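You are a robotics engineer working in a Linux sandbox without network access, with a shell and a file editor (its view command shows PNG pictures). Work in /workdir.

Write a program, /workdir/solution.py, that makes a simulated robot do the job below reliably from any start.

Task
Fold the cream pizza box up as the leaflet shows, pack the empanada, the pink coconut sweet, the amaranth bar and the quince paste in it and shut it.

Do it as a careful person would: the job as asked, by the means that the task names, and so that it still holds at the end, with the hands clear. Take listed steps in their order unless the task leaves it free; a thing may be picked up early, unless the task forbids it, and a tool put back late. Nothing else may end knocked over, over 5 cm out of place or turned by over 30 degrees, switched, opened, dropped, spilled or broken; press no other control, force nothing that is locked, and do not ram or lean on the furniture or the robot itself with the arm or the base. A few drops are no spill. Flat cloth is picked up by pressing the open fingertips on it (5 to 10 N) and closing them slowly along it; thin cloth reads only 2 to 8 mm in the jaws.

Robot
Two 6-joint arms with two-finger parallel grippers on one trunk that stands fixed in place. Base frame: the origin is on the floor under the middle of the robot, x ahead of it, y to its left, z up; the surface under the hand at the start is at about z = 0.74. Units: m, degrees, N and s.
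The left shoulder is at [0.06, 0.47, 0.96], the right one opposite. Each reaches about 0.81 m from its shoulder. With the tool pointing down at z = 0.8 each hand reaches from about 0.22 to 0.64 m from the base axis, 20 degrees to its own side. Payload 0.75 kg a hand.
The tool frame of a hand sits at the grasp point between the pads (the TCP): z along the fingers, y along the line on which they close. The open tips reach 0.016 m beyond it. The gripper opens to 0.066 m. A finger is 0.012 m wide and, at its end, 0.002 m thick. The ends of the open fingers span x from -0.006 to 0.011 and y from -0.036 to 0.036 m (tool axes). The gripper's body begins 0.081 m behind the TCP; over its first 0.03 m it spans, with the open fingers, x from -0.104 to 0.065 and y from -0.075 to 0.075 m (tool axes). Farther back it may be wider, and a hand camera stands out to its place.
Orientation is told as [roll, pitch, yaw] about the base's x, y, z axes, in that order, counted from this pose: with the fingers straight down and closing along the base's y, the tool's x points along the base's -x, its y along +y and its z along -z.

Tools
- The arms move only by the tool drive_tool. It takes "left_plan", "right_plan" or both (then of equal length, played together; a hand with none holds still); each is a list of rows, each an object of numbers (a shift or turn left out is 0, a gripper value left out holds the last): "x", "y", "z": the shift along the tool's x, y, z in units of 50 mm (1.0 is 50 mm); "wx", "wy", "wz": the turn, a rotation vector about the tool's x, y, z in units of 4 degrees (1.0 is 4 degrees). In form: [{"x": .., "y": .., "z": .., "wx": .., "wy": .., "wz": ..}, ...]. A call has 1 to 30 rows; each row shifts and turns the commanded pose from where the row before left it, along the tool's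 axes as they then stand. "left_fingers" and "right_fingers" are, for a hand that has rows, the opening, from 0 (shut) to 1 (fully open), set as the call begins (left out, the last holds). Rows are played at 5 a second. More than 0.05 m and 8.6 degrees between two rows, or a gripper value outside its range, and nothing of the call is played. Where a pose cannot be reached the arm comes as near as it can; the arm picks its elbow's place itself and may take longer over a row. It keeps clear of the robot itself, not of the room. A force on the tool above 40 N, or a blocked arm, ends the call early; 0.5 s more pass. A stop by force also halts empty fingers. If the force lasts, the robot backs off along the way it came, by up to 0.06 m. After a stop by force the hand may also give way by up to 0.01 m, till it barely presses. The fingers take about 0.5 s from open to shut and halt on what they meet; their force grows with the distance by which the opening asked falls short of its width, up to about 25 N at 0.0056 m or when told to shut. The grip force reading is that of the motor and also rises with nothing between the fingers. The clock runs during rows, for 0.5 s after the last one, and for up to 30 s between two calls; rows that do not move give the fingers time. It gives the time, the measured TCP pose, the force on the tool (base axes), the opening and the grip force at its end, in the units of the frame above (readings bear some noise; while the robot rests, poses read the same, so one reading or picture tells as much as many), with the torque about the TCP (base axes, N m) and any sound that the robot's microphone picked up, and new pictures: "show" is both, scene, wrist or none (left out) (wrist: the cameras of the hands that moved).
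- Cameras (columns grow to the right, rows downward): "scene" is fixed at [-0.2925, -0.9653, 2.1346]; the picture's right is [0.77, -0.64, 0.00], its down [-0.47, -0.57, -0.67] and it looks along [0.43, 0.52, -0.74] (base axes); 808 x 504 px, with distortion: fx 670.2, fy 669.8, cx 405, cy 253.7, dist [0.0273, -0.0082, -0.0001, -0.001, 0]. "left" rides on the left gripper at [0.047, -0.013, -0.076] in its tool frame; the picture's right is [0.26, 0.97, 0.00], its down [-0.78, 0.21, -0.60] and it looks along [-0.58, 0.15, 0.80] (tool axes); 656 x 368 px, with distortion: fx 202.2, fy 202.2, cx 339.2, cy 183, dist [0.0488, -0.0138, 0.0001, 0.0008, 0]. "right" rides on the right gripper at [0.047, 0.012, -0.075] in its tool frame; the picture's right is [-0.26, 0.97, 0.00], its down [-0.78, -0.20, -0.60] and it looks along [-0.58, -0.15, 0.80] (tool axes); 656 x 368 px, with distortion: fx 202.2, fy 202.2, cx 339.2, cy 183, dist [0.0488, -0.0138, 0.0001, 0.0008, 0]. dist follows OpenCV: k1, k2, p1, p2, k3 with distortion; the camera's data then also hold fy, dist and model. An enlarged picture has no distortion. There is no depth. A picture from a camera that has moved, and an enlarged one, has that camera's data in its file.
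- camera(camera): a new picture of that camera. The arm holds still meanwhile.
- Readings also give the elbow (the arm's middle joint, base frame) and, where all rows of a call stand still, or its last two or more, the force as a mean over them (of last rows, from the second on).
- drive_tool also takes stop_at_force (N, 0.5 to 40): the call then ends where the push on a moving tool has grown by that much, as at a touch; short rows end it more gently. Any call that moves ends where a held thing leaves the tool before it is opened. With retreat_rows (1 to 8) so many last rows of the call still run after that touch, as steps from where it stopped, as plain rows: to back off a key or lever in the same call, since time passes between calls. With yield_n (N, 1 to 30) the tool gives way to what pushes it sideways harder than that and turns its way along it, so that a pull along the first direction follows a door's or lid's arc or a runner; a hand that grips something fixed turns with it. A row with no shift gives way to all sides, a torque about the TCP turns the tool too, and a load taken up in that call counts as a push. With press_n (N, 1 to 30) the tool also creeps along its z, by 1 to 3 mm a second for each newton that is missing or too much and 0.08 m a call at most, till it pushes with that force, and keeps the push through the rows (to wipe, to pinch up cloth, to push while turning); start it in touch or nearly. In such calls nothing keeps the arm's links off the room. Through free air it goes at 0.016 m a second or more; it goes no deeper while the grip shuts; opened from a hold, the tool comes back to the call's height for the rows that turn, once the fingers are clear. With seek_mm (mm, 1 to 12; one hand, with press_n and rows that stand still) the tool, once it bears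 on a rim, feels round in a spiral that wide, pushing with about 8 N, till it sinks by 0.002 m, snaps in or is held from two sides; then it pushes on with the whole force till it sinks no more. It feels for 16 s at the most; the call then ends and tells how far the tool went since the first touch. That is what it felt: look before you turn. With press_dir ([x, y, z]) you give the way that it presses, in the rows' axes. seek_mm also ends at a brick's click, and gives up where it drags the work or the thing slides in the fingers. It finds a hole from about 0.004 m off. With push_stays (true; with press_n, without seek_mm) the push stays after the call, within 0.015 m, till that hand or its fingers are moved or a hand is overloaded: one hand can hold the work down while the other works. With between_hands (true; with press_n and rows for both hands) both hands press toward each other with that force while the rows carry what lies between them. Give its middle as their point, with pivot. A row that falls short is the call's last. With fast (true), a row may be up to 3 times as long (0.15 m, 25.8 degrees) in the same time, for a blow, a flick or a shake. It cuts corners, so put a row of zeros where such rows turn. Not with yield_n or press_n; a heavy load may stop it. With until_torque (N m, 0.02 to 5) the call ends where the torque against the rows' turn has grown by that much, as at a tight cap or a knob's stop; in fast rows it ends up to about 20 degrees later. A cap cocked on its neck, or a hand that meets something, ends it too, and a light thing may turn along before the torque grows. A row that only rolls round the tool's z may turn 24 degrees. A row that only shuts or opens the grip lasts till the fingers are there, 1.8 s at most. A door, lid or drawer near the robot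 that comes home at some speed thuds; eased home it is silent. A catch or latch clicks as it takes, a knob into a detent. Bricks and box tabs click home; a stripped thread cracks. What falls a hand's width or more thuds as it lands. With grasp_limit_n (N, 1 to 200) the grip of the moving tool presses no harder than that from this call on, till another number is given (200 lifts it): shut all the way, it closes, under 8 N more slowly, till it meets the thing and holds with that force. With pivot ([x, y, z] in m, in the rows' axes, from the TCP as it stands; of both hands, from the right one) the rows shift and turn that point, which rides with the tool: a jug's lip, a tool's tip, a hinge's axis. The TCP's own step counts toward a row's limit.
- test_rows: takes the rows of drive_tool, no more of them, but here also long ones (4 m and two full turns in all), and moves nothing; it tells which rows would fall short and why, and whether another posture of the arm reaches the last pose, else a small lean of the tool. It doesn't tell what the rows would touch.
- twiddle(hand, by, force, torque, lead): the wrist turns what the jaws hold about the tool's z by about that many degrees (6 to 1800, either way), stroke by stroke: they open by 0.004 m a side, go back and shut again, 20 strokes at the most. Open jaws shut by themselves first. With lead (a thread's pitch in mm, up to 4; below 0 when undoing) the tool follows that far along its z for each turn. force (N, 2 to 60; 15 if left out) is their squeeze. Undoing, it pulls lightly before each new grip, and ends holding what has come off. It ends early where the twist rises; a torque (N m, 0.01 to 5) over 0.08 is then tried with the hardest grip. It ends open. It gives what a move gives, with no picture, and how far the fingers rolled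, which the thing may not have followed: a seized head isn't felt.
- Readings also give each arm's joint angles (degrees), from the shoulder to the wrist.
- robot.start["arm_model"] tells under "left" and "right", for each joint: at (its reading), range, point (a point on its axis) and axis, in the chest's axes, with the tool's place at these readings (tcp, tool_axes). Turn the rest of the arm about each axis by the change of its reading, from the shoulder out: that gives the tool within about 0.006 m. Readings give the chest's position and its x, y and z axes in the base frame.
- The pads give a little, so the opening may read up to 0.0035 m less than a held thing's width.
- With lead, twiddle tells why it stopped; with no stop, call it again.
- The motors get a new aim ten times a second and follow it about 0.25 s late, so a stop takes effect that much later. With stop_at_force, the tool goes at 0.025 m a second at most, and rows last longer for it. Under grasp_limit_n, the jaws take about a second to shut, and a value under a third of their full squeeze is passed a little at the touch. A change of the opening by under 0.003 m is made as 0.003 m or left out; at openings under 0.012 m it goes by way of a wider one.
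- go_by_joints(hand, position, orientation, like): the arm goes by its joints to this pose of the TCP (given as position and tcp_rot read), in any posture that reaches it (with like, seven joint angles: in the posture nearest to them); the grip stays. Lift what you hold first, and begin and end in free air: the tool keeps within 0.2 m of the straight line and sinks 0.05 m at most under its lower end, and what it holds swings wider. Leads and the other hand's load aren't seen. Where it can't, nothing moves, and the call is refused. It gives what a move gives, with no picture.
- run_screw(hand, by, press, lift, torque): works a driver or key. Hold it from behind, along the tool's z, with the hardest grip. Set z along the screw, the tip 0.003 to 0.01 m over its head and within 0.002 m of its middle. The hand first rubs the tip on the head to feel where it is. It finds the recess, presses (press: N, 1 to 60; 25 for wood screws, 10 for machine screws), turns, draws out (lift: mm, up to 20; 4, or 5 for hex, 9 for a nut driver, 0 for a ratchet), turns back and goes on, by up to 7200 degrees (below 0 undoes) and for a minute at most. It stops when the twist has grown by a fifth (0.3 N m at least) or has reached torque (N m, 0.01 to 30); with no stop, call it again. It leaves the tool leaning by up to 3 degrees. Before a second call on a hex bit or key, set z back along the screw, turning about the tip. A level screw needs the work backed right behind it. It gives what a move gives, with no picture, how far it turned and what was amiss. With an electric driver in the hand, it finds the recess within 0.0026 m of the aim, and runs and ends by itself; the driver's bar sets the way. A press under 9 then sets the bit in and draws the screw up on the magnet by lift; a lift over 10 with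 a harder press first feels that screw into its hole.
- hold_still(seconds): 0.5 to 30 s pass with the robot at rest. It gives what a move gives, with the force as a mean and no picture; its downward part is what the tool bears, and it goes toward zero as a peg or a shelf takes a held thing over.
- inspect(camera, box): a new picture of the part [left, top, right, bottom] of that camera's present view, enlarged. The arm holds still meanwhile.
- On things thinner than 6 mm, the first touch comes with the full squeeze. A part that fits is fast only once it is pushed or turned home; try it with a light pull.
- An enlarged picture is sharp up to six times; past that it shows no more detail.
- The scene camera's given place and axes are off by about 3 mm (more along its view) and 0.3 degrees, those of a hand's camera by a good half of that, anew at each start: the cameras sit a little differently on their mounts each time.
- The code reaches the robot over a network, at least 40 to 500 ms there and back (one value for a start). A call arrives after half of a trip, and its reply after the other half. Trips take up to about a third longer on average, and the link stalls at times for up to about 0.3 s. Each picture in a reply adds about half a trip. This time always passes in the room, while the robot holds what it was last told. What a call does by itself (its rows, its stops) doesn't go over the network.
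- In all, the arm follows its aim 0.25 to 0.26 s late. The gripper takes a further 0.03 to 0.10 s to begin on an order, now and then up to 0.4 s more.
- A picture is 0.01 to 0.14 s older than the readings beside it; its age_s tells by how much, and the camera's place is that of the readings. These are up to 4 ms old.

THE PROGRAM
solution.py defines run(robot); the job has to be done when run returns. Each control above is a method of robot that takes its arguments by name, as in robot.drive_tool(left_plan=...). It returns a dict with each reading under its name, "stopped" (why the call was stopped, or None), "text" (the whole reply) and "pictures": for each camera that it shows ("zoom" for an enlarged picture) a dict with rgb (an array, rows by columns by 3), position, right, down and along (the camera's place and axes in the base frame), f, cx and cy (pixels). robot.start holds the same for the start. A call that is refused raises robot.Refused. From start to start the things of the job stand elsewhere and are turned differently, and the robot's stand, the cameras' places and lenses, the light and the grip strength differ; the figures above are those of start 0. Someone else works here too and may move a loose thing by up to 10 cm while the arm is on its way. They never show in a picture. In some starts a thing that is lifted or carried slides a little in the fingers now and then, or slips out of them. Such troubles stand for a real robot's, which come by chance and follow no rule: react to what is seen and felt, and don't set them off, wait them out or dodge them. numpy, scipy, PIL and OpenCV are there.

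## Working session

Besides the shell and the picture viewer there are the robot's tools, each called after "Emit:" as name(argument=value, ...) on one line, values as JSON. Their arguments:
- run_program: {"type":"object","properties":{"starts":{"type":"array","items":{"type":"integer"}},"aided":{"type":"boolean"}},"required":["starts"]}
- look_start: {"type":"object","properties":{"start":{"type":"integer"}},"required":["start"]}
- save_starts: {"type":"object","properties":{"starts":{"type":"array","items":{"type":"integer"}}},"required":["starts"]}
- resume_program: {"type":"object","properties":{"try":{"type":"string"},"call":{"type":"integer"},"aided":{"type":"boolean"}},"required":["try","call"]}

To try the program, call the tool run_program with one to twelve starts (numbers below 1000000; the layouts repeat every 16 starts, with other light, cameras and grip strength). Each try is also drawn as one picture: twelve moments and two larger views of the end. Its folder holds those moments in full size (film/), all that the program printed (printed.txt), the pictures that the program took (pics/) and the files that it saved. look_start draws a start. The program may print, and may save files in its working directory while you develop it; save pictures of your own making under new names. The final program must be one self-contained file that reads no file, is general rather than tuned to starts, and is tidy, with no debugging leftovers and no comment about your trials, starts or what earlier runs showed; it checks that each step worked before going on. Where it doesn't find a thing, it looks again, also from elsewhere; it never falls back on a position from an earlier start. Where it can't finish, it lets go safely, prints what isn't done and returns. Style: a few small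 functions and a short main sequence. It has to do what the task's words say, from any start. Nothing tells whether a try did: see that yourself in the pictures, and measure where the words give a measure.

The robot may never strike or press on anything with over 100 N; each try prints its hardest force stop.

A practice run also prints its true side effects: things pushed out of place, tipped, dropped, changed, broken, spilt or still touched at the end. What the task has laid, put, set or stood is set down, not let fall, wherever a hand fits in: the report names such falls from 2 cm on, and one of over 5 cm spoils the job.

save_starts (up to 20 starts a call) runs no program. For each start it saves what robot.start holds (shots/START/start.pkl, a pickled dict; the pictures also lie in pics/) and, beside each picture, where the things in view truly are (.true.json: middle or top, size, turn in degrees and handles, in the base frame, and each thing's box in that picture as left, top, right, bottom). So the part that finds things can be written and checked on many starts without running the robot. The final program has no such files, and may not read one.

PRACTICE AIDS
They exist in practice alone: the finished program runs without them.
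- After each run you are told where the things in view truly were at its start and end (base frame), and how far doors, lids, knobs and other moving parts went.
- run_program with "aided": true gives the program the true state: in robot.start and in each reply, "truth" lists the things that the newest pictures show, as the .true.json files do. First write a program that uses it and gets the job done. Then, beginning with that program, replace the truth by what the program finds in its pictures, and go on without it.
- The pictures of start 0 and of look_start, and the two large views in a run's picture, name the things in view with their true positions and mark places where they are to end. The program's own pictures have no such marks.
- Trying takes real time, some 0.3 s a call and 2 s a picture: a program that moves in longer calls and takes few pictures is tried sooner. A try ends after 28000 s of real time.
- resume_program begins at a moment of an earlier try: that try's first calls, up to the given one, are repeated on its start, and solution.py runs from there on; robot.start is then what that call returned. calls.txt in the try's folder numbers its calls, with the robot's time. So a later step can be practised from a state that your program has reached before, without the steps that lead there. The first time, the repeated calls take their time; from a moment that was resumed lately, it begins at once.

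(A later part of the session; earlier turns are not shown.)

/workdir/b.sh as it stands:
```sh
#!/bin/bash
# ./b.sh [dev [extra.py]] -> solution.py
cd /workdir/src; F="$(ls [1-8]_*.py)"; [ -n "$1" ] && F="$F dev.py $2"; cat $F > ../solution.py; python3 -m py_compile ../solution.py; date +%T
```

```bash
cd /workdir && rm -rf runs/098_*/data runs/099_*/data; ./b.sh dev
```

```text
14:48:49
```

Emit:
run_program(starts=[256,257,258,259,260,261,262,263,264,265,266,269], aided=true)

```text
start 256: the program ran to its end; ended at 1526 s after 769 calls; force stops 0; side effects: none; picture: runs/100_start256/film.png
truly, at the start (base frame, m): cream pizza box middle [0.457, 0.025, 0.741], turned -22.0 degrees; empanada middle [0.49, -0.38, 0.759], turned -95.0 degrees; cream pizza box inside top [0.458, 0.026, 0.743], turned -22.0 degrees; pink coconut sweet middle [0.404, -0.38, 0.759], turned 175.0 degrees; amaranth bar middle [0.413, -0.277, 0.758], turned -99.0 degrees; quince paste middle [0.497, -0.278, 0.758], turned -91.0 degrees; cream pizza box left front ear middle [0.317, -0.039, 0.741], turned to -0.0 degrees (shut 90.0, open 0.0); cream pizza box left side middle [0.359, 0.065, 0.741], turned to 0.0 degrees (shut 90.0, open 0.0); cream pizza box front wall middle [0.415, -0.078, 0.741], turned to -0.0 degrees (shut 90.0, open 0.0); cream pizza box wall top middle [0.404, -0.104, 0.741], turned to -0.0 degrees (shut 90.0, open 0.0); cream pizza box inner wall middle [0.394, -0.129, 0.741], turned to 0.0 degrees (shut 90.0, open 0.0); cream pizza box left back ear middle [0.402, 0.167, 0.741], turned to 0.0 degrees (shut 90.0, open 0.0); cream pizza box right front ear middle [0.513, -0.12, 0.741], turned to -0.0 degrees (shut 90.0, open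 0.0); cream pizza box back wall middle [0.5, 0.128, 0.741], turned to -0.0 degrees (shut 90.0, open 0.0); cream pizza box right side middle [0.556, -0.016, 0.741], turned to 0.0 degrees (shut 90.0, open 0.0); sweets board middle [0.45, -0.329, 0.744], turned 175.0 degrees
truly, at the end (base frame, m): cream pizza box middle [0.399, -0.044, 0.741], turned 1.0 degrees; empanada middle [0.49, -0.38, 0.759], turned -95.0 degrees; cream pizza box inside top [0.398, -0.042, 0.743], turned 1.0 degrees; pink coconut sweet middle [0.404, -0.38, 0.759], turned 175.0 degrees; amaranth bar middle [0.413, -0.277, 0.758], turned -99.0 degrees; quince paste middle [0.497, -0.278, 0.758], turned -91.0 degrees; cream pizza box lid flap middle [0.394, 0.262, 0.76], turned to 68.7 degrees (shut 90.0, open 0.0); cream pizza box wall top middle [0.4, -0.127, 0.791], turned to 88.1 degrees (shut 90.0, open 0.0); cream pizza box left front ear middle [0.347, -0.128, 0.766], turned to 89.6 degrees (shut 90.0, open 0.0); cream pizza box left lid wing middle [0.319, 0.176, 0.76], turned to 94.0 degrees (shut 90.0, open 0.0); cream pizza box front wall middle [0.4, -0.13, 0.766], turned to 89.4 degrees (shut 90.0, open 0.0); cream pizza box inner wall middle [0.4, -0.123, 0.767], turned to 91.0 degrees (shut 90.0, open 0.0); cream pizza box right front ear middle [0.452, -0.126, 0.766], turned to 89.6 degrees (shut 90.0, open 0.0); sweets board middle [0.45, -0.329, 0.744], turned 175.0 degrees; cream pizza box lid middle [0.395, 0.174, 0.741], turned to -0.0 degrees (shut 90.0, open 0.0); cream pizza box right lid wing middle [0.47, 0.178, 0.76], turned to 97.7 degrees (shut 90.0, open 0.0)
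truly, parts that move: cream pizza box left front ear turns from 90 (shut) to 0 (open) degrees: -0 at the start, -21.7 to 136.3 on the way, 89.6 at the end; cream pizza box left side turns from 90 (shut) to 0 (open) degrees: 0 at the start, 0 to 140.4 on the way, 89.4 at the end; cream pizza box front wall turns from 90 (shut) to 0 (open) degrees: -0 at the start, -0.1 to 91.5 on the way, 89.4 at the end; cream pizza box wall top turns from 90 (shut) to 0 (open) degrees: -0 at the start, -0 to 90 on the way, 88.1 at the end; cream pizza box inner wall turns from 90 (shut) to 0 (open) degrees: 0 at the start, -0.1 to 147.2 on the way, 91 at the end; cream pizza box left back ear turns from 90 (shut) to 0 (open) degrees: 0 at the start, -12.1 to 153 on the way, 90.1 at the end; cream pizza box right front ear turns from 90 (shut) to 0 (open) degrees: -0 at the start, -27.4 to 139.7 on the way, 89.6 at the end; cream pizza box back wall turns from 90 (shut) to 0 (open) degrees: -0 at the start, -0.1 to 0.2 on the way, 0 at the end
open_lid: the left hand cannot reach there
open_lid: the left hand cannot reach there
open_lid: the left hand cannot reach there
open_lid: the left hand cannot reach there

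start 257: the program ran to its end; ended at 1413 s after 871 calls; force stops 0; side effects: none; picture: runs/100_start257/film.png
truly, at the start (base frame, m): cream pizza box middle [0.428, 0.063, 0.741], turned 1.0 degrees; empanada middle [0.444, -0.359, 0.759], turned -163.0 degrees; cream pizza box inside top [0.428, 0.065, 0.743], turned 1.0 degrees; pink coconut sweet middle [0.413, -0.279, 0.759], turned 107.0 degrees; amaranth bar middle [0.512, -0.249, 0.758], turned -167.0 degrees; quince paste middle [0.542, -0.328, 0.758], turned -159.0 degrees; cream pizza box left side middle [0.322, 0.062, 0.741], turned to 0.0 degrees (shut 90.0, open 0.0); cream pizza box left front ear middle [0.323, -0.05, 0.741], turned to -0.0 degrees (shut 90.0, open 0.0); cream pizza box front wall middle [0.429, -0.048, 0.741], turned to -0.0 degrees (shut 90.0, open 0.0); sweets board middle [0.478, -0.303, 0.744], turned 107.0 degrees; cream pizza box wall top middle [0.429, -0.076, 0.741], turned to -0.0 degrees (shut 90.0, open 0.0); cream pizza box left back ear middle [0.321, 0.173, 0.741], turned to 0.0 degrees (shut 90.0, open 0.0); cream pizza box inner wall middle [0.43, -0.103, 0.741], turned to 0.0 degrees (shut 90.0, open 0.0); cream pizza box back wall middle [0.427, 0.175, 0.741], turned to -0.0 degrees (shut 90.0, open 0.0); cream pizza box right side middle [0.534, 0.065, 0.741], turned to 0.0 degrees (shut 90.0, open 0.0); cream pizza box right front ear middle [0.535, -0.048, 0.741], turned to -0.0 degrees (shut 90.0, open 0.0)
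truly, at the end (base frame, m): cream pizza box middle [0.395, -0.051, 0.741], turned 0.0 degrees; cream pizza box inside top [0.395, -0.049, 0.743], turned 0.0 degrees; cream pizza box wall top middle [0.395, -0.134, 0.791], turned to 88.3 degrees (shut 90.0, open 0.0); cream pizza box front wall middle [0.395, -0.138, 0.766], turned to 89.4 degrees (shut 90.0, open 0.0); cream pizza box lid flap middle [0.395, -0.126, 0.772], turned to 87.4 degrees (shut 90.0, open 0.0); sweets board middle [0.478, -0.303, 0.744], turned 106.0 degrees; cream pizza box lid middle [0.395, -0.044, 0.791], turned to 92.1 degrees (shut 90.0, open 0.0); cream pizza box left lid wing middle [0.318, -0.047, 0.772], turned to 91.2 degrees (shut 90.0, open 0.0); cream pizza box left side middle [0.313, -0.051, 0.766], turned to 89.4 degrees (shut 90.0, open 0.0); cream pizza box right lid wing middle [0.47, -0.047, 0.772], turned to 95.3 degrees (shut 90.0, open 0.0); cream pizza box right side middle [0.477, -0.05, 0.766], turned to 89.3 degrees (shut 90.0, open 0.0); cream pizza box left back ear middle [0.34, 0.033, 0.766], turned to 89.4 degrees (shut 90.0, open 0.0); cream pizza box back wall middle [0.394, 0.037, 0.766], turned to 87.4 degrees (shut 90.0, open 0.0)
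truly, parts that move: cream pizza box left side turns from 90 (shut) to 0 (open) degrees: 0 at the start, 0 to 140.8 on the way, 89.4 at the end; cream pizza box left front ear turns from 90 (shut) to 0 (open) degrees: -0 at the start, -25 to 135.6 on the way, 89.6 at the end; cream pizza box front wall turns from 90 (shut) to 0 (open) degrees: -0 at the start, -0.1 to 90.6 on the way, 89.4 at the end; cream pizza box wall top turns from 90 (shut) to 0 (open) degrees: -0 at the start, -0 to 90 on the way, 88.3 at the end; cream pizza box left back ear turns from 90 (shut) to 0 (open) degrees: 0 at the start, -13.1 to 154.1 on the way, 89.4 at the end; cream pizza box inner wall turns from 90 (shut) to 0 (open) degrees: 0 at the start, 0 to 147.9 on the way, 90.8 at the end; cream pizza box back wall turns from 90 (shut) to 0 (open) degrees: -0 at the start, -0.1 to 90.5 on the way, 87.4 at the end; cream pizza box right side turns from 90 (shut) to 0 (open) degrees: 0 at the start, 0 to 140.4 on the way, 89.3 at the end

start 258: the program ran to its end; ended at 2454 s after 1902 calls; force stops 0; side effects: none; picture: runs/100_start258/film.png
truly, at the start (base frame, m): cream pizza box middle [0.419, 0.199, 0.741], turned -2.0 degrees; empanada middle [0.506, -0.229, 0.759], turned 39.0 degrees; cream pizza box inside top [0.419, 0.2, 0.743], turned -2.0 degrees; pink coconut sweet middle [0.566, -0.292, 0.759], turned -51.0 degrees; amaranth bar middle [0.486, -0.357, 0.758], turned 35.0 degrees; quince paste middle [0.428, -0.296, 0.758], turned 43.0 degrees; cream pizza box left front ear middle [0.309, 0.09, 0.741], turned to -0.0 degrees (shut 90.0, open 0.0); cream pizza box wall top middle [0.414, 0.06, 0.741], turned to -0.0 degrees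 (shut 90.0, open 0.0); cream pizza box inner wall middle [0.413, 0.032, 0.741], turned to 0.0 degrees (shut 90.0, open 0.0); cream pizza box front wall middle [0.415, 0.088, 0.741], turned to -0.0 degrees (shut 90.0, open 0.0); cream pizza box left side middle [0.313, 0.203, 0.741], turned to 0.0 degrees (shut 90.0, open 0.0); sweets board middle [0.497, -0.294, 0.744], turned -51.0 degrees; cream pizza box right front ear middle [0.521, 0.083, 0.741], turned to -0.0 degrees (shut 90.0, open 0.0); cream pizza box right side middle [0.525, 0.195, 0.741], turned to 0.0 degrees (shut 90.0, open 0.0); cream pizza box left back ear middle [0.317, 0.313, 0.741], turned to 0.0 degrees (shut 90.0, open 0.0); cream pizza box back wall middle [0.423, 0.31, 0.741], turned to -0.0 degrees (shut 90.0, open 0.0)
truly, at the end (base frame, m): cream pizza box middle [0.488, -0.025, 0.742], turned 8.0 degrees; empanada middle [0.506, -0.229, 0.759], turned 39.0 degrees; cream pizza box inside top [0.487, -0.023, 0.743], turned 8.0 degrees; pink coconut sweet middle [0.566, -0.292, 0.759], turned -51.0 degrees; amaranth bar middle [0.486, -0.357, 0.758], turned 35.0 degrees; quince paste middle [0.428, -0.296, 0.758], turned 43.0 degrees; cream pizza box lid middle [0.458, 0.191, 0.741], turned to 0.0 degrees (shut 90.0, open 0.0); cream pizza box left lid wing middle [0.382, 0.184, 0.761], turned to 91.6 degrees (shut 90.0, open 0.0); cream pizza box right lid wing middle [0.533, 0.204, 0.76], turned to 95.2 degrees (shut 90.0, open 0.0); cream pizza box lid flap middle [0.446, 0.281, 0.759], turned to 60.3 degrees (shut 90.0, open 0.0); cream pizza box back wall middle [0.473, 0.086, 0.742], turned to -0.0 degrees (shut 90.0, open 0.0); cream pizza box left back ear middle [0.423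, 0.051, 0.766], turned to 89.9 degrees (shut 90.0, open 0.0); cream pizza box right back ear middle [0.53, 0.066, 0.766], turned to 89.0 degrees (shut 90.0, open 0.0); cream pizza box left side middle [0.406, -0.036, 0.766], turned to 89.3 degrees (shut 90.0, open 0.0); cream pizza box right side middle [0.569, -0.014, 0.766], turned to 89.5 degrees (shut 90.0, open 0.0); pizza box leaflet middle [0.743, 0.087, 0.873], turned -80.0 degrees
truly, parts that move: cream pizza box left front ear turns from 90 (shut) to 0 (open) degrees: -0 at the start, -19 to 134.4 on the way, 89.6 at the end; cream pizza box wall top turns from 90 (shut) to 0 (open) degrees: -0 at the start, -0.1 to 90.6 on the way, 88.8 at the end; cream pizza box inner wall turns from 90 (shut) to 0 (open) degrees: 0 at the start, -0.2 to 148.7 on the way, 90.4 at the end; cream pizza box front wall turns from 90 (shut) to 0 (open) degrees: -0 at the start, -0.1 to 90.6 on the way, 89.4 at the end; cream pizza box left side turns from 90 (shut) to 0 (open) degrees: 0 at the start, 0 to 139 on the way, 89.3 at the end; cream pizza box right front ear turns from 90 (shut) to 0 (open) degrees: -0 at the start, -29 to 138.2 on the way, 89.6 at the end; cream pizza box right side turns from 90 (shut) to 0 (open) degrees: 0 at the start, 0 to 144.7 on the way, 89.5 at the end; cream pizza box left back ear turns from 90 (shut) to 0 (open) degrees: 0 at the start, -9.3 to 153.8 on the way, 89.9 at the end
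fold_lid_panels: the left wing does not stay folded
fold_lid_panels: the left wing does not stay folded
fold_lid_panels: the box does not slide to its working place
open_lid: the box does not slide to its working place

start 259: the program ran to its end; ended at 1548 s after 939 calls; force stops 0; side effects: none; picture: runs/100_start259/film.png
truly, at the start (base frame, m): cream pizza box middle [0.431, 0.072, 0.741], turned 29.0 degrees; empanada middle [0.427, -0.345, 0.759], turned -157.0 degrees; cream pizza box inside top [0.43, 0.074, 0.743], turned 29.0 degrees; pink coconut sweet middle [0.387, -0.268, 0.759], turned 113.0 degrees; amaranth bar middle [0.482, -0.228, 0.758], turned -161.0 degrees; quince paste middle [0.521, -0.303, 0.758], turned -153.0 degrees; sweets board middle [0.454, -0.285, 0.744], turned 113.0 degrees; cream pizza box left side middle [0.338, 0.021, 0.741], turned to 0.0 degrees (shut 90.0, open 0.0); cream pizza box left back ear middle [0.285, 0.118, 0.741], turned to 0.0 degrees (shut 90.0, open 0.0); cream pizza box left front ear middle [0.393, -0.078, 0.741], turned to -0.0 degrees (shut 90.0, open 0.0); cream pizza box back wall middle [0.377, 0.17, 0.741], turned to -0.0 degrees (shut 90.0, open 0.0); cream pizza box left lid wing middle [0.24, 0.219, 0.741], turned to 0.0 degrees (shut 90.0, open 0.0); cream pizza box front wall middle [0.485, -0.025, 0.741], turned to -0.0 degrees (shut 90.0, open 0.0); cream pizza box inner wall middle [0.512, -0.074, 0.741], turned to 0.0 degrees (shut 90.0, open 0.0); cream pizza box wall top middle [0.498, -0.05, 0.741], turned to -0.0 degrees (shut 90.0, open 0.0); cream pizza box lid middle [0.326, 0.262, 0.741], turned to 0.0 degrees (shut 90.0, open 0.0)
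truly, at the end (base frame, m): cream pizza box middle [0.385, -0.055, 0.741], turned -2.0 degrees; cream pizza box inside top [0.385, -0.053, 0.743], turned -2.0 degrees; cream pizza box wall top middle [0.382, -0.138, 0.791], turned to 84.4 degrees (shut 90.0, open 0.0); cream pizza box left front ear middle [0.33, -0.137, 0.766], turned to 89.6 degrees (shut 90.0, open 0.0); cream pizza box front wall middle [0.382, -0.141, 0.766], turned to 89.4 degrees (shut 90.0, open 0.0); cream pizza box inner wall middle [0.383, -0.134, 0.767], turned to 94.7 degrees (shut 90.0, open 0.0); cream pizza box lid flap middle [0.383, -0.13, 0.767], turned to 86.3 degrees (shut 90.0, open 0.0); sweets board middle [0.454, -0.285, 0.744], turned 112.0 degrees; cream pizza box lid middle [0.385, -0.048, 0.789], turned to 93.4 degrees (shut 90.0, open 0.0); cream pizza box left lid wing middle [0.308, -0.049, 0.77], turned to 91.5 degrees (shut 90.0, open 0.0); cream pizza box left side middle [0.303, -0.053, 0.766], turned to 89.4 degrees (shut 90.0, open 0.0); cream pizza box right lid wing middle [0.46, -0.053, 0.77], turned to 94.3 degrees (shut 90.0, open 0.0); cream pizza box right side middle [0.466, -0.057, 0.766], turned to 89.7 degrees (shut 90.0, open 0.0); cream pizza box left back ear middle [0.333, 0.03, 0.766], turned to 89.8 degrees (shut 90.0, open 0.0); cream pizza box back wall middle [0.387, 0.033, 0.766], turned to 87.7 degrees (shut 90.0, open 0.0); pizza box leaflet middle [0.711, 0.233, 0.873], turned -87.0 degrees
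truly, parts that move: cream pizza box left side turns from 90 (shut) to 0 (open) degrees: 0 at the start, 0 to 139.9 on the way, 89.4 at the end; cream pizza box left back ear turns from 90 (shut) to 0 (open) degrees: 0 at the start, -11.1 to 152 on the way, 89.8 at the end; cream pizza box left front ear turns from 90 (shut) to 0 (open) degrees: -0 at the start, -17.3 to 134.1 on the way, 89.6 at the end; cream pizza box back wall turns from 90 (shut) to 0 (open) degrees: -0 at the start, -0.1 to 90.5 on the way, 87.7 at the end; cream pizza box left lid wing turns from 90 (shut) to 0 (open) degrees: 0 at the start, 0 to 155.8 on the way, 91.5 at the end; cream pizza box front wall turns from 90 (shut) to 0 (open) degrees: -0 at the start, -0.1 to 90.9 on the way, 89.4 at the end; cream pizza box inner wall turns from 90 (shut) to 0 (open) degrees: 0 at the start, 0 to 148.1 on the way, 94.7 at the end; cream pizza box wall top turns from 90 (shut) to 0 (open) degrees: -0 at the start, -0 to 86.1 on the way, 84.4 at the end

start 260: the program ran to its end; ended at 1946 s after 1015 calls; force stops 1, the hardest at 40 N; side effects: none; picture: runs/100_start260/film.png
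truly, at the start (base frame, m): cream pizza box middle [0.463, 0.035, 0.741], turned 4.0 degrees; empanada middle [0.485, -0.31, 0.759], turned -37.0 degrees; cream pizza box inside top [0.463, 0.037, 0.743], turned 4.0 degrees; pink coconut sweet middle [0.439, -0.384, 0.759], turned -127.0 degrees; amaranth bar middle [0.357, -0.323, 0.758], turned -41.0 degrees; quince paste middle [0.401, -0.251, 0.758], turned -33.0 degrees; cream pizza box left side middle [0.357, 0.027, 0.741], turned to 0.0 degrees (shut 90.0, open 0.0); cream pizza box left front ear middle [0.365, -0.085, 0.741], turned to -0.0 degrees (shut 90.0, open 0.0); cream pizza box left back ear middle [0.349, 0.138, 0.741], turned to 0.0 degrees (shut 90.0, open 0.0); cream pizza box front wall middle [0.471, -0.076, 0.741], turned to -0.0 degrees (shut 90.0, open 0.0); cream pizza box wall top middle [0.473, -0.104, 0.741], turned to -0.0 degrees (shut 90.0, open 0.0); cream pizza box back wall middle [0.455, 0.146, 0.741], turned to -0.0 degrees (shut 90.0, open 0.0); cream pizza box inner wall middle [0.475, -0.131, 0.741], turned to 0.0 degrees (shut 90.0, open 0.0); cream pizza box right side middle [0.569, 0.043, 0.741], turned to 0.0 degrees (shut 90.0, open 0.0); sweets board middle [0.42, -0.317, 0.744], turned -127.0 degrees; cream pizza box right front ear middle [0.577, -0.07, 0.741], turned to -0.0 degrees (shut 90.0, open 0.0)
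truly, at the end (base frame, m): cream pizza box middle [0.4, -0.063, 0.741], turned 0.0 degrees; cream pizza box inside top [0.4, -0.061, 0.743], turned 0.0 degrees; cream pizza box wall top middle [0.4, -0.147, 0.791], turned to 85.0 degrees (shut 90.0, open 0.0); cream pizza box left front ear middle [0.347, -0.147, 0.766], turned to 89.6 degrees (shut 90.0, open 0.0); cream pizza box front wall middle [0.4, -0.15, 0.766], turned to 89.4 degrees (shut 90.0, open 0.0); cream pizza box lid flap middle [0.4, -0.138, 0.772], turned to 87.4 degrees (shut 90.0, open 0.0); cream pizza box inner wall middle [0.4, -0.143, 0.767], turned to 94.1 degrees (shut 90.0, open 0.0); sweets board middle [0.421, -0.317, 0.744], turned -127.0 degrees; cream pizza box lid middle [0.4, -0.056, 0.791], turned to 92.2 degrees (shut 90.0, open 0.0); cream pizza box left lid wing middle [0.325, -0.06, 0.772], turned to 96.1 degrees (shut 90.0, open 0.0); cream pizza box left side middle [0.318, -0.063, 0.766], turned to 89.1 degrees (shut 90.0, open 0.0); cream pizza box right lid wing middle [0.477, -0.059, 0.772], turned to 90.4 degrees (shut 90.0, open 0.0); cream pizza box right side middle [0.482, -0.063, 0.766], turned to 89.2 degrees (shut 90.0, open 0.0); cream pizza box left back ear middle [0.345, 0.02, 0.766], turned to 89.4 degrees (shut 90.0, open 0.0); cream pizza box back wall middle [0.399, 0.025, 0.766], turned to 87.4 degrees (shut 90.0, open 0.0)
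truly, parts that move: cream pizza box left side turns from 90 (shut) to 0 (open) degrees: 0 at the start, 0 to 138.5 on the way, 89.1 at the end; cream pizza box left front ear turns from 90 (shut) to 0 (open) degrees: -0 at the start, -23.4 to 137.9 on the way, 89.6 at the end; cream pizza box left back ear turns from 90 (shut) to 0 (open) degrees: 0 at the start, -8.2 to 153.7 on the way, 89.4 at the end; cream pizza box front wall turns from 90 (shut) to 0 (open) degrees: -0 at the start, -0.1 to 90.6 on the way, 89.4 at the end; cream pizza box wall top turns from 90 (shut) to 0 (open) degrees: -0 at the start, -0 to 86.9 on the way, 85 at the end; cream pizza box back wall turns from 90 (shut) to 0 (open) degrees: -0 at the start, -0.1 to 90.5 on the way, 87.4 at the end; cream pizza box inner wall turns from 90 (shut) to 0 (open) degrees: 0 at the start, 0 to 149.4 on the way, 94.1 at the end; cream pizza box right side turns from 90 (shut) to 0 (open) degrees: 0 at the start, -0.1 to 141.8 on the way, 89.2 at the end
fold_lid_panels: the left hand was stopped

start 261: the program ran to its end; ended at 1445 s after 890 calls; force stops 0; side effects: none; picture: runs/100_start261/film.png
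truly, at the start (base frame, m): cream pizza box middle [0.449, 0.079, 0.741], turned 15.0 degrees; empanada middle [0.457, -0.247, 0.759], turned 40.0 degrees; cream pizza box inside top [0.449, 0.081, 0.743], turned 15.0 degrees; pink coconut sweet middle [0.517, -0.309, 0.759], turned -50.0 degrees; amaranth bar middle [0.438, -0.375, 0.758], turned 36.0 degrees; quince paste middle [0.379, -0.314, 0.758], turned 44.0 degrees; cream pizza box left side middle [0.347, 0.051, 0.741], turned to 0.0 degrees (shut 90.0, open 0.0); cream pizza box left front ear middle [0.377, -0.057, 0.741], turned to -0.0 degrees (shut 90.0, open 0.0); cream pizza box front wall middle [0.479, -0.028, 0.741], turned to -0.0 degrees (shut 90.0, open 0.0); cream pizza box left back ear middle [0.318, 0.158, 0.741], turned to 0.0 degrees (shut 90.0, open 0.0); cream pizza box wall top middle [0.486, -0.055, 0.741], turned to -0.0 degrees (shut 90.0, open 0.0); cream pizza box inner wall middle [0.493, -0.082, 0.741], turned to 0.0 degrees (shut 90.0, open 0.0); cream pizza box back wall middle [0.42, 0.186, 0.741], turned to -0.0 degrees (shut 90.0, open 0.0); sweets board middle [0.448, -0.312, 0.744], turned -50.0 degrees; cream pizza box right side middle [0.552, 0.107, 0.741], turned to 0.0 degrees (shut 90.0, open 0.0); cream pizza box right front ear middle [0.581, -0.001, 0.741], turned to -0.0 degrees (shut 90.0, open 0.0)
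truly, at the end (base frame, m): cream pizza box middle [0.402, -0.048, 0.741], turned 2.0 degrees; cream pizza box inside top [0.402, -0.046, 0.743], turned 2.0 degrees; cream pizza box wall top middle [0.404, -0.131, 0.791], turned to 85.0 degrees (shut 90.0, open 0.0); cream pizza box left front ear middle [0.352, -0.133, 0.766], turned to 89.6 degrees (shut 90.0, open 0.0); cream pizza box front wall middle [0.405, -0.134, 0.766], turned to 89.4 degrees (shut 90.0, open 0.0); cream pizza box lid flap middle [0.404, -0.123, 0.77], turned to 86.9 degrees (shut 90.0, open 0.0); cream pizza box inner wall middle [0.404, -0.127, 0.767], turned to 94.1 degrees (shut 90.0, open 0.0); sweets board middle [0.448, -0.312, 0.744], turned -50.0 degrees; cream pizza box lid middle [0.402, -0.04, 0.79], turned to 92.8 degrees (shut 90.0, open 0.0); cream pizza box left lid wing middle [0.325, -0.046, 0.771], turned to 91.6 degrees (shut 90.0, open 0.0); cream pizza box left side middle [0.32, -0.05, 0.766], turned to 89.3 degrees (shut 90.0, open 0.0); cream pizza box right lid wing middle [0.477, -0.041, 0.771], turned to 95.5 degrees (shut 90.0, open 0.0); cream pizza box right side middle [0.484, -0.045, 0.766], turned to 89.2 degrees (shut 90.0, open 0.0); cream pizza box left back ear middle [0.345, 0.034, 0.766], turned to 89.4 degrees (shut 90.0, open 0.0); cream pizza box back wall middle [0.399, 0.04, 0.766], turned to 87.5 degrees (shut 90.0, open 0.0)
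truly, parts that move: cream pizza box left side turns from 90 (shut) to 0 (open) degrees: 0 at the start, 0 to 141.5 on the way, 89.3 at the end; cream pizza box left front ear turns from 90 (shut) to 0 (open) degrees: -0 at the start, -19.8 to 136 on the way, 89.6 at the end; cream pizza box front wall turns from 90 (shut) to 0 (open) degrees: -0 at the start, -0.1 to 90.7 on the way, 89.4 at the end; cream pizza box left back ear turns from 90 (shut) to 0 (open) degrees: 0 at the start, -14.4 to 151.3 on the way, 89.4 at the end; cream pizza box wall top turns from 90 (shut) to 0 (open) degrees: -0 at the start, -0 to 86.8 on the way, 85 at the end; cream pizza box inner wall turns from 90 (shut) to 0 (open) degrees: 0 at the start, -0.1 to 148.4 on the way, 94.1 at the end; cream pizza box back wall turns from 90 (shut) to 0 (open) degrees: -0 at the start, -0.1 to 90.5 on the way, 87.5 at the end; cream pizza box right side turns from 90 (shut) to 0 (open) degrees: 0 at the start, 0 to 141.3 on the way, 89.2 at the end

start 262: the program ran to its end; ended at 1440 s after 853 calls; force stops 0; side effects: none; picture: runs/100_start262/film.png
truly, at the start (base frame, m): cream pizza box middle [0.402, 0.051, 0.741], turned 5.0 degrees; empanada middle [0.54, -0.337, 0.759], turned -75.0 degrees; cream pizza box inside top [0.402, 0.053, 0.743], turned 5.0 degrees; pink coconut sweet middle [0.458, -0.366, 0.759], turned -165.0 degrees; amaranth bar middle [0.431, -0.267, 0.758], turned -79.0 degrees; quince paste middle [0.51, -0.238, 0.758], turned -71.0 degrees; cream pizza box left side middle [0.296, 0.042, 0.741], turned to 0.0 degrees (shut 90.0, open 0.0); cream pizza box left front ear middle [0.306, -0.07, 0.741], turned to -0.0 degrees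 (shut 90.0, open 0.0); cream pizza box front wall middle [0.412, -0.06, 0.741], turned to -0.0 degrees (shut 90.0, open 0.0); cream pizza box left back ear middle [0.287, 0.152, 0.741], turned to 0.0 degrees (shut 90.0, open 0.0); cream pizza box back wall middle [0.392, 0.162, 0.741], turned to -0.0 degrees (shut 90.0, open 0.0); cream pizza box wall top middle [0.414, -0.088, 0.741], turned to -0.0 degrees (shut 90.0, open 0.0); cream pizza box right side middle [0.508, 0.06, 0.741], turned to 0.0 degrees (shut 90.0, open 0.0); cream pizza box inner wall middle [0.417, -0.115, 0.741], turned to 0.0 degrees (shut 90.0, open 0.0); sweets board middle [0.484, -0.302, 0.744], turned -165.0 degrees; cream pizza box right front ear middle [0.517, -0.052, 0.741], turned to -0.0 degrees (shut 90.0, open 0.0)
truly, at the end (base frame, m): cream pizza box middle [0.383, -0.055, 0.741], turned -1.0 degrees; cream pizza box inside top [0.383, -0.054, 0.743], turned -1.0 degrees; cream pizza box wall top middle [0.381, -0.139, 0.791], turned to 86.7 degrees (shut 90.0, open 0.0); cream pizza box left front ear middle [0.328, -0.138, 0.766], turned to 89.6 degrees (shut 90.0, open 0.0); cream pizza box front wall middle [0.38, -0.142, 0.766], turned to 89.4 degrees (shut 90.0, open 0.0); cream pizza box inner wall middle [0.381, -0.135, 0.767], turned to 92.5 degrees (shut 90.0, open 0.0); cream pizza box lid flap middle [0.381, -0.131, 0.768], turned to 86.5 degrees (shut 90.0, open 0.0); cream pizza box lid middle [0.383, -0.048, 0.789], turned to 93.2 degrees (shut 90.0, open 0.0); cream pizza box left lid wing middle [0.306, -0.049, 0.77], turned to 91.5 degrees (shut 90.0, open 0.0); cream pizza box left side middle [0.301, -0.053, 0.766], turned to 89.3 degrees (shut 90.0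, open 0.0); sweets board middle [0.485, -0.302, 0.744], turned -165.0 degrees; cream pizza box right lid wing middle [0.458, -0.053, 0.77], turned to 95.1 degrees (shut 90.0, open 0.0); cream pizza box right side middle [0.464, -0.057, 0.766], turned to 89.7 degrees (shut 90.0, open 0.0); cream pizza box left back ear middle [0.33, 0.029, 0.766], turned to 89.4 degrees (shut 90.0, open 0.0); cream pizza box back wall middle [0.385, 0.032, 0.766], turned to 87.5 degrees (shut 90.0, open 0.0)
truly, parts that move: cream pizza box left side turns from 90 (shut) to 0 (open) degrees: 0 at the start, 0 to 139.6 on the way, 89.3 at the end; cream pizza box left front ear turns from 90 (shut) to 0 (open) degrees: -0 at the start, -14.9 to 134.5 on the way, 89.6 at the end; cream pizza box front wall turns from 90 (shut) to 0 (open) degrees: -0 at the start, -0.1 to 90.6 on the way, 89.4 at the end; cream pizza box left back ear turns from 90 (shut) to 0 (open) degrees: 0 at the start, -10.6 to 151.4 on the way, 89.4 at the end; cream pizza box back wall turns from 90 (shut) to 0 (open) degrees: -0 at the start, -0.1 to 90.5 on the way, 87.5 at the end; cream pizza box wall top turns from 90 (shut) to 0 (open) degrees: -0 at the start, -0 to 88.5 on the way, 86.7 at the end; cream pizza box right side turns from 90 (shut) to 0 (open) degrees: 0 at the start, 0 to 143.9 on the way, 89.7 at the end; cream pizza box inner wall turns from 90 (shut) to 0 (open) degrees: 0 at the start, 0 to 149.1 on the way, 92.5 at the end

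start 263: the program ran to its end; ended at 1520 s after 850 calls; force stops 0; side effects: none; picture: runs/100_start263/film.png
truly, at the start (base frame, m): cream pizza box middle [0.465, 0.104, 0.741], turned 1.0 degrees; empanada middle [0.337, -0.304, 0.759], turned -177.0 degrees; cream pizza box inside top [0.465, 0.106, 0.743], turned 1.0 degrees; pink coconut sweet middle [0.326, -0.218, 0.759], turned 93.0 degrees; amaranth bar middle [0.429, -0.213, 0.758], turned 179.0 degrees; quince paste middle [0.44, -0.296, 0.758], turned -173.0 degrees; cream pizza box left front ear middle [0.362, -0.011, 0.741], turned to -0.0 degrees (shut 90.0, open 0.0); cream pizza box left side middle [0.359, 0.102, 0.741], turned to 0.0 degrees (shut 90.0, open 0.0); cream pizza box front wall middle [0.468, -0.007, 0.741], turned to -0.0 degrees (shut 90.0, open 0.0); cream pizza box wall top middle [0.469, -0.035, 0.741], turned to -0.0 degrees (shut 90.0, open 0.0); cream pizza box inner wall middle [0.469, -0.062, 0.741], turned to 0.0 degrees (shut 90.0, open 0.0); cream pizza box left back ear middle [0.356, 0.212, 0.741], turned to 0.0 degrees (shut 90.0, open 0.0); cream pizza box right front ear middle [0.574, -0.005, 0.741], turned to -0.0 degrees (shut 90.0, open 0.0); sweets board middle [0.383, -0.257, 0.744], turned 93.0 degrees; cream pizza box back wall middle [0.462, 0.216, 0.741], turned to -0.0 degrees (shut 90.0, open 0.0); cream pizza box right side middle [0.571, 0.107, 0.741], turned to 0.0 degrees (shut 90.0, open 0.0)
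truly, at the end (base frame, m): cream pizza box middle [0.395, -0.049, 0.741], turned 2.0 degrees; cream pizza box inside top [0.395, -0.047, 0.743], turned 2.0 degrees; cream pizza box wall top middle [0.399, -0.132, 0.791], turned to 88.5 degrees (shut 90.0, open 0.0); cream pizza box left front ear middle [0.346, -0.135, 0.766], turned to 89.6 degrees (shut 90.0, open 0.0); sweets board middle [0.384, -0.257, 0.744], turned 93.0 degrees; cream pizza box front wall middle [0.399, -0.136, 0.766], turned to 89.4 degrees (shut 90.0, open 0.0); cream pizza box lid flap middle [0.398, -0.124, 0.771], turned to 87.1 degrees (shut 90.0, open 0.0); cream pizza box inner wall middle [0.399, -0.129, 0.767], turned to 90.7 degrees (shut 90.0, open 0.0); cream pizza box left lid wing middle [0.319, -0.048, 0.772], turned to 92.1 degrees (shut 90.0, open 0.0); cream pizza box lid middle [0.395, -0.042, 0.791], turned to 92.5 degrees (shut 90.0, open 0.0); cream pizza box left side middle [0.314, -0.052, 0.766], turned to 89.4 degrees (shut 90.0, open 0.0); cream pizza box right lid wing middle [0.47, -0.042, 0.772], turned to 96.0 degrees (shut 90.0, open 0.0); cream pizza box right side middle [0.477, -0.046, 0.766], turned to 89.2 degrees (shut 90.0, open 0.0); cream pizza box left back ear middle [0.338, 0.032, 0.766], turned to 89.4 degrees (shut 90.0, open 0.0); cream pizza box back wall middle [0.392, 0.039, 0.766], turned to 87.4 degrees (shut 90.0, open 0.0)
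truly, parts that move: cream pizza box left front ear turns from 90 (shut) to 0 (open) degrees: -0 at the start, -26.6 to 137 on the way, 89.6 at the end; cream pizza box left side turns from 90 (shut) to 0 (open) degrees: 0 at the start, 0 to 139.9 on the way, 89.4 at the end; cream pizza box front wall turns from 90 (shut) to 0 (open) degrees: -0 at the start, -0.1 to 91 on the way, 89.4 at the end; cream pizza box wall top turns from 90 (shut) to 0 (open) degrees: -0 at the start, -0 to 90.3 on the way, 88.5 at the end; cream pizza box inner wall turns from 90 (shut) to 0 (open) degrees: 0 at the start, 0 to 151.4 on the way, 90.7 at the end; cream pizza box left back ear turns from 90 (shut) to 0 (open) degrees: 0 at the start, -11.2 to 150.7 on the way, 89.4 at the end; cream pizza box right front ear turns from 90 (shut) to 0 (open) degrees: -0 at the start, -22.2 to 139.6 on the way, 89.6 at the end; cream pizza box back wall turns from 90 (shut) to 0 (open) degrees: -0 at the start, -0.1 to 90.5 on the way, 87.4 at the end

start 264: the program ran to its end; ended at 1495 s after 838 calls; force stops 0; side effects: none; picture: runs/100_start264/film.png
truly, at the start (base frame, m): cream pizza box middle [0.471, 0.051, 0.741], turned 9.0 degrees; empanada middle [0.388, -0.271, 0.759], turned 93.0 degrees; cream pizza box inside top [0.471, 0.053, 0.743], turned 9.0 degrees; pink coconut sweet middle [0.474, -0.259, 0.759], turned 3.0 degrees; amaranth bar middle [0.48, -0.362, 0.758], turned 89.0 degrees; quince paste middle [0.396, -0.374, 0.758], turned 97.0 degrees; sweets board middle [0.435, -0.316, 0.744], turned 3.0 degrees; cream pizza box left side middle [0.366, 0.034, 0.741], turned to -0.0 degrees (shut 90.0, open 0.0); cream pizza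 box left back ear middle [0.349, 0.144, 0.741], turned to 0.0 degrees (shut 90.0, open 0.0); cream pizza box left front ear middle [0.384, -0.077, 0.741], turned to -0.0 degrees (shut 90.0, open 0.0); cream pizza box back wall middle [0.453, 0.161, 0.741], turned to -0.0 degrees (shut 90.0, open 0.0); cream pizza box inner wall middle [0.497, -0.114, 0.741], turned to 0.0 degrees (shut 90.0, open 0.0); cream pizza box left lid wing middle [0.341, 0.254, 0.741], turned to 0.0 degrees (shut 90.0, open 0.0); cream pizza box front wall middle [0.488, -0.059, 0.741], turned to -0.0 degrees (shut 90.0, open 0.0); cream pizza box wall top middle [0.493, -0.086, 0.741], turned to -0.0 degrees (shut 90.0, open 0.0); cream pizza box lid middle [0.436, 0.266, 0.741], turned to 0.0 degrees (shut 90.0, open 0.0)
truly, at the end (base frame, m): cream pizza box inside top [0.409, -0.038, 0.743], turned 3.0 degrees; cream pizza box wall top middle [0.413, -0.123, 0.791], turned to 87.6 degrees (shut 90.0, open 0.0); cream pizza box front wall middle [0.413, -0.126, 0.766], turned to 89.4 degrees (shut 90.0, open 0.0); cream pizza box lid flap middle [0.413, -0.115, 0.767], turned to 86.0 degrees (shut 90.0, open 0.0); sweets board middle [0.435, -0.316, 0.744], turned 3.0 degrees; cream pizza box left side middle [0.327, -0.043, 0.766], turned to 89.6 degrees (shut 90.0, open 0.0); cream pizza box left lid wing middle [0.332, -0.039, 0.77], turned to 91.8 degrees (shut 90.0, open 0.0); cream pizza box lid middle [0.408, -0.032, 0.789], turned to 93.7 degrees (shut 90.0, open 0.0); cream pizza box left back ear middle [0.351, 0.041, 0.766], turned to 89.4 degrees (shut 90.0, open 0.0); cream pizza box right lid wing middle [0.484, -0.031, 0.77], turned to 94.4 degrees (shut 90.0, open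 0.0); cream pizza box right side middle [0.49, -0.035, 0.766], turned to 89.4 degrees (shut 90.0, open 0.0); cream pizza box back wall middle [0.404, 0.048, 0.766], turned to 87.5 degrees (shut 90.0, open 0.0)
truly, parts that move: cream pizza box left side turns from 90 (shut) to 0 (open) degrees: -0 at the start, -0 to 140.1 on the way, 89.6 at the end; cream pizza box left back ear turns from 90 (shut) to 0 (open) degrees: 0 at the start, -11.5 to 152.5 on the way, 89.4 at the end; cream pizza box left front ear turns from 90 (shut) to 0 (open) degrees: -0 at the start, -24.8 to 137.9 on the way, 89.6 at the end; cream pizza box back wall turns from 90 (shut) to 0 (open) degrees: -0 at the start, -0.1 to 90.5 on the way, 87.5 at the end; cream pizza box inner wall turns from 90 (shut) to 0 (open) degrees: 0 at the start, 0 to 147.9 on the way, 91.5 at the end; cream pizza box left lid wing turns from 90 (shut) to 0 (open) degrees: 0 at the start, 0 to 155.7 on the way, 91.8 at the end; cream pizza box front wall turns from 90 (shut) to 0 (open) degrees: -0 at the start, -0.1 to 90.6 on the way, 89.4 at the end; cream pizza box wall top turns from 90 (shut) to 0 (open) degrees: -0 at the start, -0 to 89.4 on the way, 87.6 at the end

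start 265: the program ran to its end; ended at 1777 s after 929 calls; force stops 0; side effects: none; picture: runs/100_start265/film.png
truly, at the start (base frame, m): cream pizza box middle [0.399, 0.026, 0.741], turned -8.0 degrees; empanada middle [0.413, -0.248, 0.759], turned 102.0 degrees; cream pizza box inside top [0.399, 0.028, 0.743], turned -8.0 degrees; pink coconut sweet middle [0.496, -0.224, 0.759], turned 12.0 degrees; amaranth bar middle [0.517, -0.325, 0.758], turned 98.0 degrees; quince paste middle [0.436, -0.348, 0.758], turned 106.0 degrees; cream pizza box left side middle [0.294, 0.042, 0.741], turned to 0.0 degrees (shut 90.0, open 0.0); cream pizza box back wall middle [0.415, 0.136, 0.741], turned to -0.0 degrees (shut 90.0, open 0.0); cream pizza box left back ear middle [0.31, 0.151, 0.741], turned to 0.0 degrees (shut 90.0, open 0.0); sweets board middle [0.466, -0.286, 0.744], turned 12.0 degrees; cream pizza box front wall middle [0.383, -0.084, 0.741], turned to -0.0 degrees (shut 90.0, open 0.0); cream pizza box left front ear middle [0.278, -0.07, 0.741], turned to -0.0 degrees (shut 90.0, open 0.0); cream pizza box right side middle [0.504, 0.011, 0.741], turned to 0.0 degrees (shut 90.0, open 0.0); cream pizza box wall top middle [0.379, -0.112, 0.741], turned to -0.0 degrees (shut 90.0, open 0.0); cream pizza box right back ear middle [0.52, 0.12, 0.741], turned to 0.0 degrees (shut 90.0, open 0.0); cream pizza box inner wall middle [0.375, -0.139, 0.741], turned to 0.0 degrees (shut 90.0, open 0.0)
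truly, at the end (base frame, m): cream pizza box middle [0.388, -0.047, 0.741], turned 1.0 degrees; cream pizza box inside top [0.388, -0.045, 0.743], turned 1.0 degrees; cream pizza box wall top middle [0.39, -0.131, 0.791], turned to 88.8 degrees (shut 90.0, open 0.0); cream pizza box left front ear middle [0.338, -0.132, 0.766], turned to 89.6 degrees (shut 90.0, open 0.0); cream pizza box front wall middle [0.39, -0.134, 0.766], turned to 89.4 degrees (shut 90.0, open 0.0); cream pizza box inner wall middle [0.39, -0.127, 0.766], turned to 90.3 degrees (shut 90.0, open 0.0); cream pizza box lid flap middle [0.39, -0.122, 0.769], turned to 86.7 degrees (shut 90.0, open 0.0); sweets board middle [0.466, -0.286, 0.744], turned 12.0 degrees; cream pizza box lid middle [0.388, -0.04, 0.79], turned to 93.0 degrees (shut 90.0, open 0.0); cream pizza box left lid wing middle [0.313, -0.045, 0.771], turned to 93.5 degrees (shut 90.0, open 0.0); cream pizza box left side middle [0.307, -0.049, 0.766], turned to 89.3 degrees (shut 90.0, open 0.0); cream pizza box right lid wing middle [0.463, -0.041, 0.771], turned to 95.6 degrees (shut 90.0, open 0.0); cream pizza box right side middle [0.47, -0.045, 0.766], turned to 89.3 degrees (shut 90.0, open 0.0); cream pizza box left back ear middle [0.332, 0.035, 0.766], turned to 89.5 degrees (shut 90.0, open 0.0); cream pizza box back wall middle [0.386, 0.041, 0.766], turned to 87.6 degrees (shut 90.0, open 0.0)
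truly, parts that move: cream pizza box left side turns from 90 (shut) to 0 (open) degrees: 0 at the start, 0 to 142.2 on the way, 89.3 at the end; cream pizza box back wall turns from 90 (shut) to 0 (open) degrees: -0 at the start, -0.1 to 90.5 on the way, 87.6 at the end; cream pizza box left back ear turns from 90 (shut) to 0 (open) degrees: 0 at the start, -17 to 154.5 on the way, 89.5 at the end; cream pizza box front wall turns from 90 (shut) to 0 (open) degrees: -0 at the start, -0.1 to 90.6 on the way, 89.4 at the end; cream pizza box left front ear turns from 90 (shut) to 0 (open) degrees: -0 at the start, -17.1 to 139 on the way, 89.6 at the end; cream pizza box right side turns from 90 (shut) to 0 (open) degrees: 0 at the start, 0 to 134.5 on the way, 89.3 at the end; cream pizza box wall top turns from 90 (shut) to 0 (open) degrees: -0 at the start, -0 to 90.7 on the way, 88.8 at the end; cream pizza box right back ear turns from 90 (shut) to 0 (open) degrees: 0 at the start, -0.7 to 151.4 on the way, 89.6 at the end

start 266: the program ran to its end; ended at 1482 s after 842 calls; force stops 0; side effects: none; picture: runs/100_start266/film.png
truly, at the start (base frame, m): cream pizza box middle [0.517, 0.189, 0.741], turned -29.0 degrees; empanada middle [0.442, -0.297, 0.759], turned 152.0 degrees; cream pizza box inside top [0.518, 0.19, 0.743], turned -29.0 degrees; pink coconut sweet middle [0.477, -0.217, 0.759], turned 62.0 degrees; amaranth bar middle [0.568, -0.266, 0.758], turned 148.0 degrees; quince paste middle [0.534, -0.343, 0.758], turned 156.0 degrees; sweets board middle [0.505, -0.28, 0.744], turned 62.0 degrees; cream pizza box left front ear middle [0.37, 0.141, 0.741], turned to -0.0 degrees (shut 90.0, open 0.0); cream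 pizza box inner wall middle [0.437, 0.043, 0.741], turned to 0.0 degrees (shut 90.0, open 0.0); cream pizza box wall top middle [0.45, 0.067, 0.741], turned to -0.0 degrees (shut 90.0, open 0.0); cream pizza box front wall middle [0.464, 0.091, 0.741], turned to -0.0 degrees (shut 90.0, open 0.0); cream pizza box left side middle [0.424, 0.24, 0.741], turned to 0.0 degrees (shut 90.0, open 0.0); cream pizza box right front ear middle [0.556, 0.039, 0.741], turned to -0.0 degrees (shut 90.0, open 0.0)
truly, at the end (base frame, m): cream pizza box inside top [0.394, -0.046, 0.743], turned 0.0 degrees; cream pizza box wall top middle [0.394, -0.131, 0.791], turned to 87.7 degrees (shut 90.0, open 0.0); cream pizza box front wall middle [0.394, -0.135, 0.766], turned to 89.4 degrees (shut 90.0, open 0.0); cream pizza box inner wall middle [0.394, -0.127, 0.767], turned to 91.5 degrees (shut 90.0, open 0.0); cream pizza box lid flap middle [0.394, -0.123, 0.769], turned to 86.5 degrees (shut 90.0, open 0.0); cream pizza box lid middle [0.394, -0.041, 0.79], turned to 93.2 degrees (shut 90.0, open 0.0); cream pizza box left lid wing middle [0.318, -0.044, 0.771], turned to 93.3 degrees (shut 90.0, open 0.0); cream pizza box left side middle [0.312, -0.048, 0.766], turned to 89.4 degrees (shut 90.0, open 0.0); sweets board middle [0.505, -0.28, 0.744], turned 62.0 degrees; cream pizza box right lid wing middle [0.469, -0.043, 0.771], turned to 94.8 degrees (shut 90.0, open 0.0); cream pizza box right side middle [0.476, -0.047, 0.766], turned to 89.3 degrees (shut 90.0, open 0.0); cream pizza box back wall middle [0.393, 0.04, 0.766], turned to 87.5 degrees (shut 90.0, open 0.0)
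truly, parts that move: cream pizza box left front ear turns from 90 (shut) to 0 (open) degrees: -0 at the start, -26.6 to 136.6 on the way, 89.6 at the end; cream pizza box inner wall turns from 90 (shut) to 0 (open) degrees: 0 at the start, 0 to 149.5 on the way, 91.5 at the end; cream pizza box wall top turns from 90 (shut) to 0 (open) degrees: -0 at the start, -0 to 89.5 on the way, 87.7 at the end; cream pizza box front wall turns from 90 (shut) to 0 (open) degrees: -0 at the start, -0.1 to 90.6 on the way, 89.4 at the end; cream pizza box left side turns from 90 (shut) to 0 (open) degrees: 0 at the start, 0 to 140.2 on the way, 89.4 at the end; cream pizza box right front ear turns from 90 (shut) to 0 (open) degrees: -0 at the start, -23.7 to 139.4 on the way, 89.6 at the end; cream pizza box right side turns from 90 (shut) to 0 (open) degrees: 0 at the start, 0 to 142.4 on the way, 89.3 at the end; cream pizza box back wall turns from 90 (shut) to 0 (open) degrees: -0 at the start, -0.2 to 90.5 on the way, 87.5 at the end

start 269: the program ran to its end; ended at 1728 s after 907 calls; force stops 0; side effects: none; picture: runs/100_start269/film.png
truly, at the start (base frame, m): cream pizza box middle [0.435, 0.091, 0.741], turned 31.0 degrees; empanada middle [0.476, -0.284, 0.759], turned 117.0 degrees; cream pizza box inside top [0.434, 0.093, 0.743], turned 31.0 degrees; pink coconut sweet middle [0.549, -0.238, 0.759], turned 27.0 degrees; amaranth bar middle [0.597, -0.33, 0.758], turned 113.0 degrees; quince paste middle [0.525, -0.374, 0.758], turned 121.0 degrees; cream pizza box left side middle [0.344, 0.037, 0.741], turned to 0.0 degrees (shut 90.0, open 0.0); cream pizza box left front ear middle [0.402, -0.06, 0.741], turned to -0.0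 degrees (shut 90.0, open 0.0); cream pizza box left back ear middle [0.287, 0.132, 0.741], turned to 0.0 degrees (shut 90.0, open 0.0); cream pizza box front wall middle [0.492, -0.004, 0.741], turned to -0.0 degrees (shut 90.0, open 0.0); cream pizza box back wall middle [0.378, 0.187, 0.741], turned to -0.0 degrees (shut 90.0, open 0.0); cream pizza box wall top middle [0.506, -0.028, 0.741], turned to -0.0 degrees (shut 90.0, open 0.0); sweets board middle [0.537, -0.306, 0.744], turned 27.0 degrees; cream pizza box inner wall middle [0.52, -0.052, 0.741], turned to 0.0 degrees (shut 90.0, open 0.0); cream pizza box right side middle [0.526, 0.146, 0.741], turned to -0.0 degrees (shut 90.0, open 0.0); cream pizza box right front ear middle [0.584, 0.049, 0.741], turned to -0.0 degrees (shut 90.0, open 0.0)
truly, at the end (base frame, m): cream pizza box middle [0.389, -0.068, 0.741], turned -1.0 degrees; cream pizza box inside top [0.389, -0.066, 0.743], turned -1.0 degrees; cream pizza box wall top middle [0.387, -0.151, 0.791], turned to 90.5 degrees (shut 90.0, open 0.0); cream pizza box left front ear middle [0.335, -0.15, 0.766], turned to 89.6 degrees (shut 90.0, open 0.0); cream pizza box front wall middle [0.387, -0.155, 0.766], turned to 89.4 degrees (shut 90.0, open 0.0); cream pizza box inner wall middle [0.388, -0.148, 0.766], turned to 88.7 degrees (shut 90.0, open 0.0); cream pizza box lid flap middle [0.388, -0.143, 0.769], turned to 86.5 degrees (shut 90.0, open 0.0); cream pizza box lid middle [0.389, -0.061, 0.79], turned to 93.2 degrees (shut 90.0, open 0.0); cream pizza box left lid wing middle [0.313, -0.062, 0.77], turned to 92.3 degrees (shut 90.0, open 0.0); cream pizza box left side middle [0.308, -0.066, 0.766], turned to 89.4 degrees (shut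 90.0, open 0.0); cream pizza box right lid wing middle [0.465, -0.065, 0.771], turned to 94.5 degrees (shut 90.0, open 0.0); cream pizza box right side middle [0.471, -0.07, 0.766], turned to 89.7 degrees (shut 90.0, open 0.0); sweets board middle [0.538, -0.306, 0.744], turned 27.0 degrees; cream pizza box left back ear middle [0.337, 0.017, 0.766], turned to 89.4 degrees (shut 90.0, open 0.0); cream pizza box back wall middle [0.391, 0.02, 0.766], turned to 87.5 degrees (shut 90.0, open 0.0)
truly, parts that move: cream pizza box left side turns from 90 (shut) to 0 (open) degrees: 0 at the start, 0 to 141.6 on the way, 89.4 at the end; cream pizza box left front ear turns from 90 (shut) to 0 (open) degrees: -0 at the start, -25 to 138.9 on the way, 89.6 at the end; cream pizza box left back ear turns from 90 (shut) to 0 (open) degrees: 0 at the start, -14.8 to 150.2 on the way, 89.4 at the end; cream pizza box front wall turns from 90 (shut) to 0 (open) degrees: -0 at the start, -0.1 to 90.7 on the way, 89.4 at the end; cream pizza box back wall turns from 90 (shut) to 0 (open) degrees: -0 at the start, -0.1 to 90.5 on the way, 87.5 at the end; cream pizza box wall top turns from 90 (shut) to 0 (open) degrees: -0 at the start, -0 to 92.3 on the way, 90.5 at the end; cream pizza box inner wall turns from 90 (shut) to 0 (open) degrees: 0 at the start, 0 to 150.2 on the way, 88.7 at the end; cream pizza box right side turns from 90 (shut) to 0 (open) degrees: -0 at the start, -0 to 141.8 on the way, 89.7 at the end
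```

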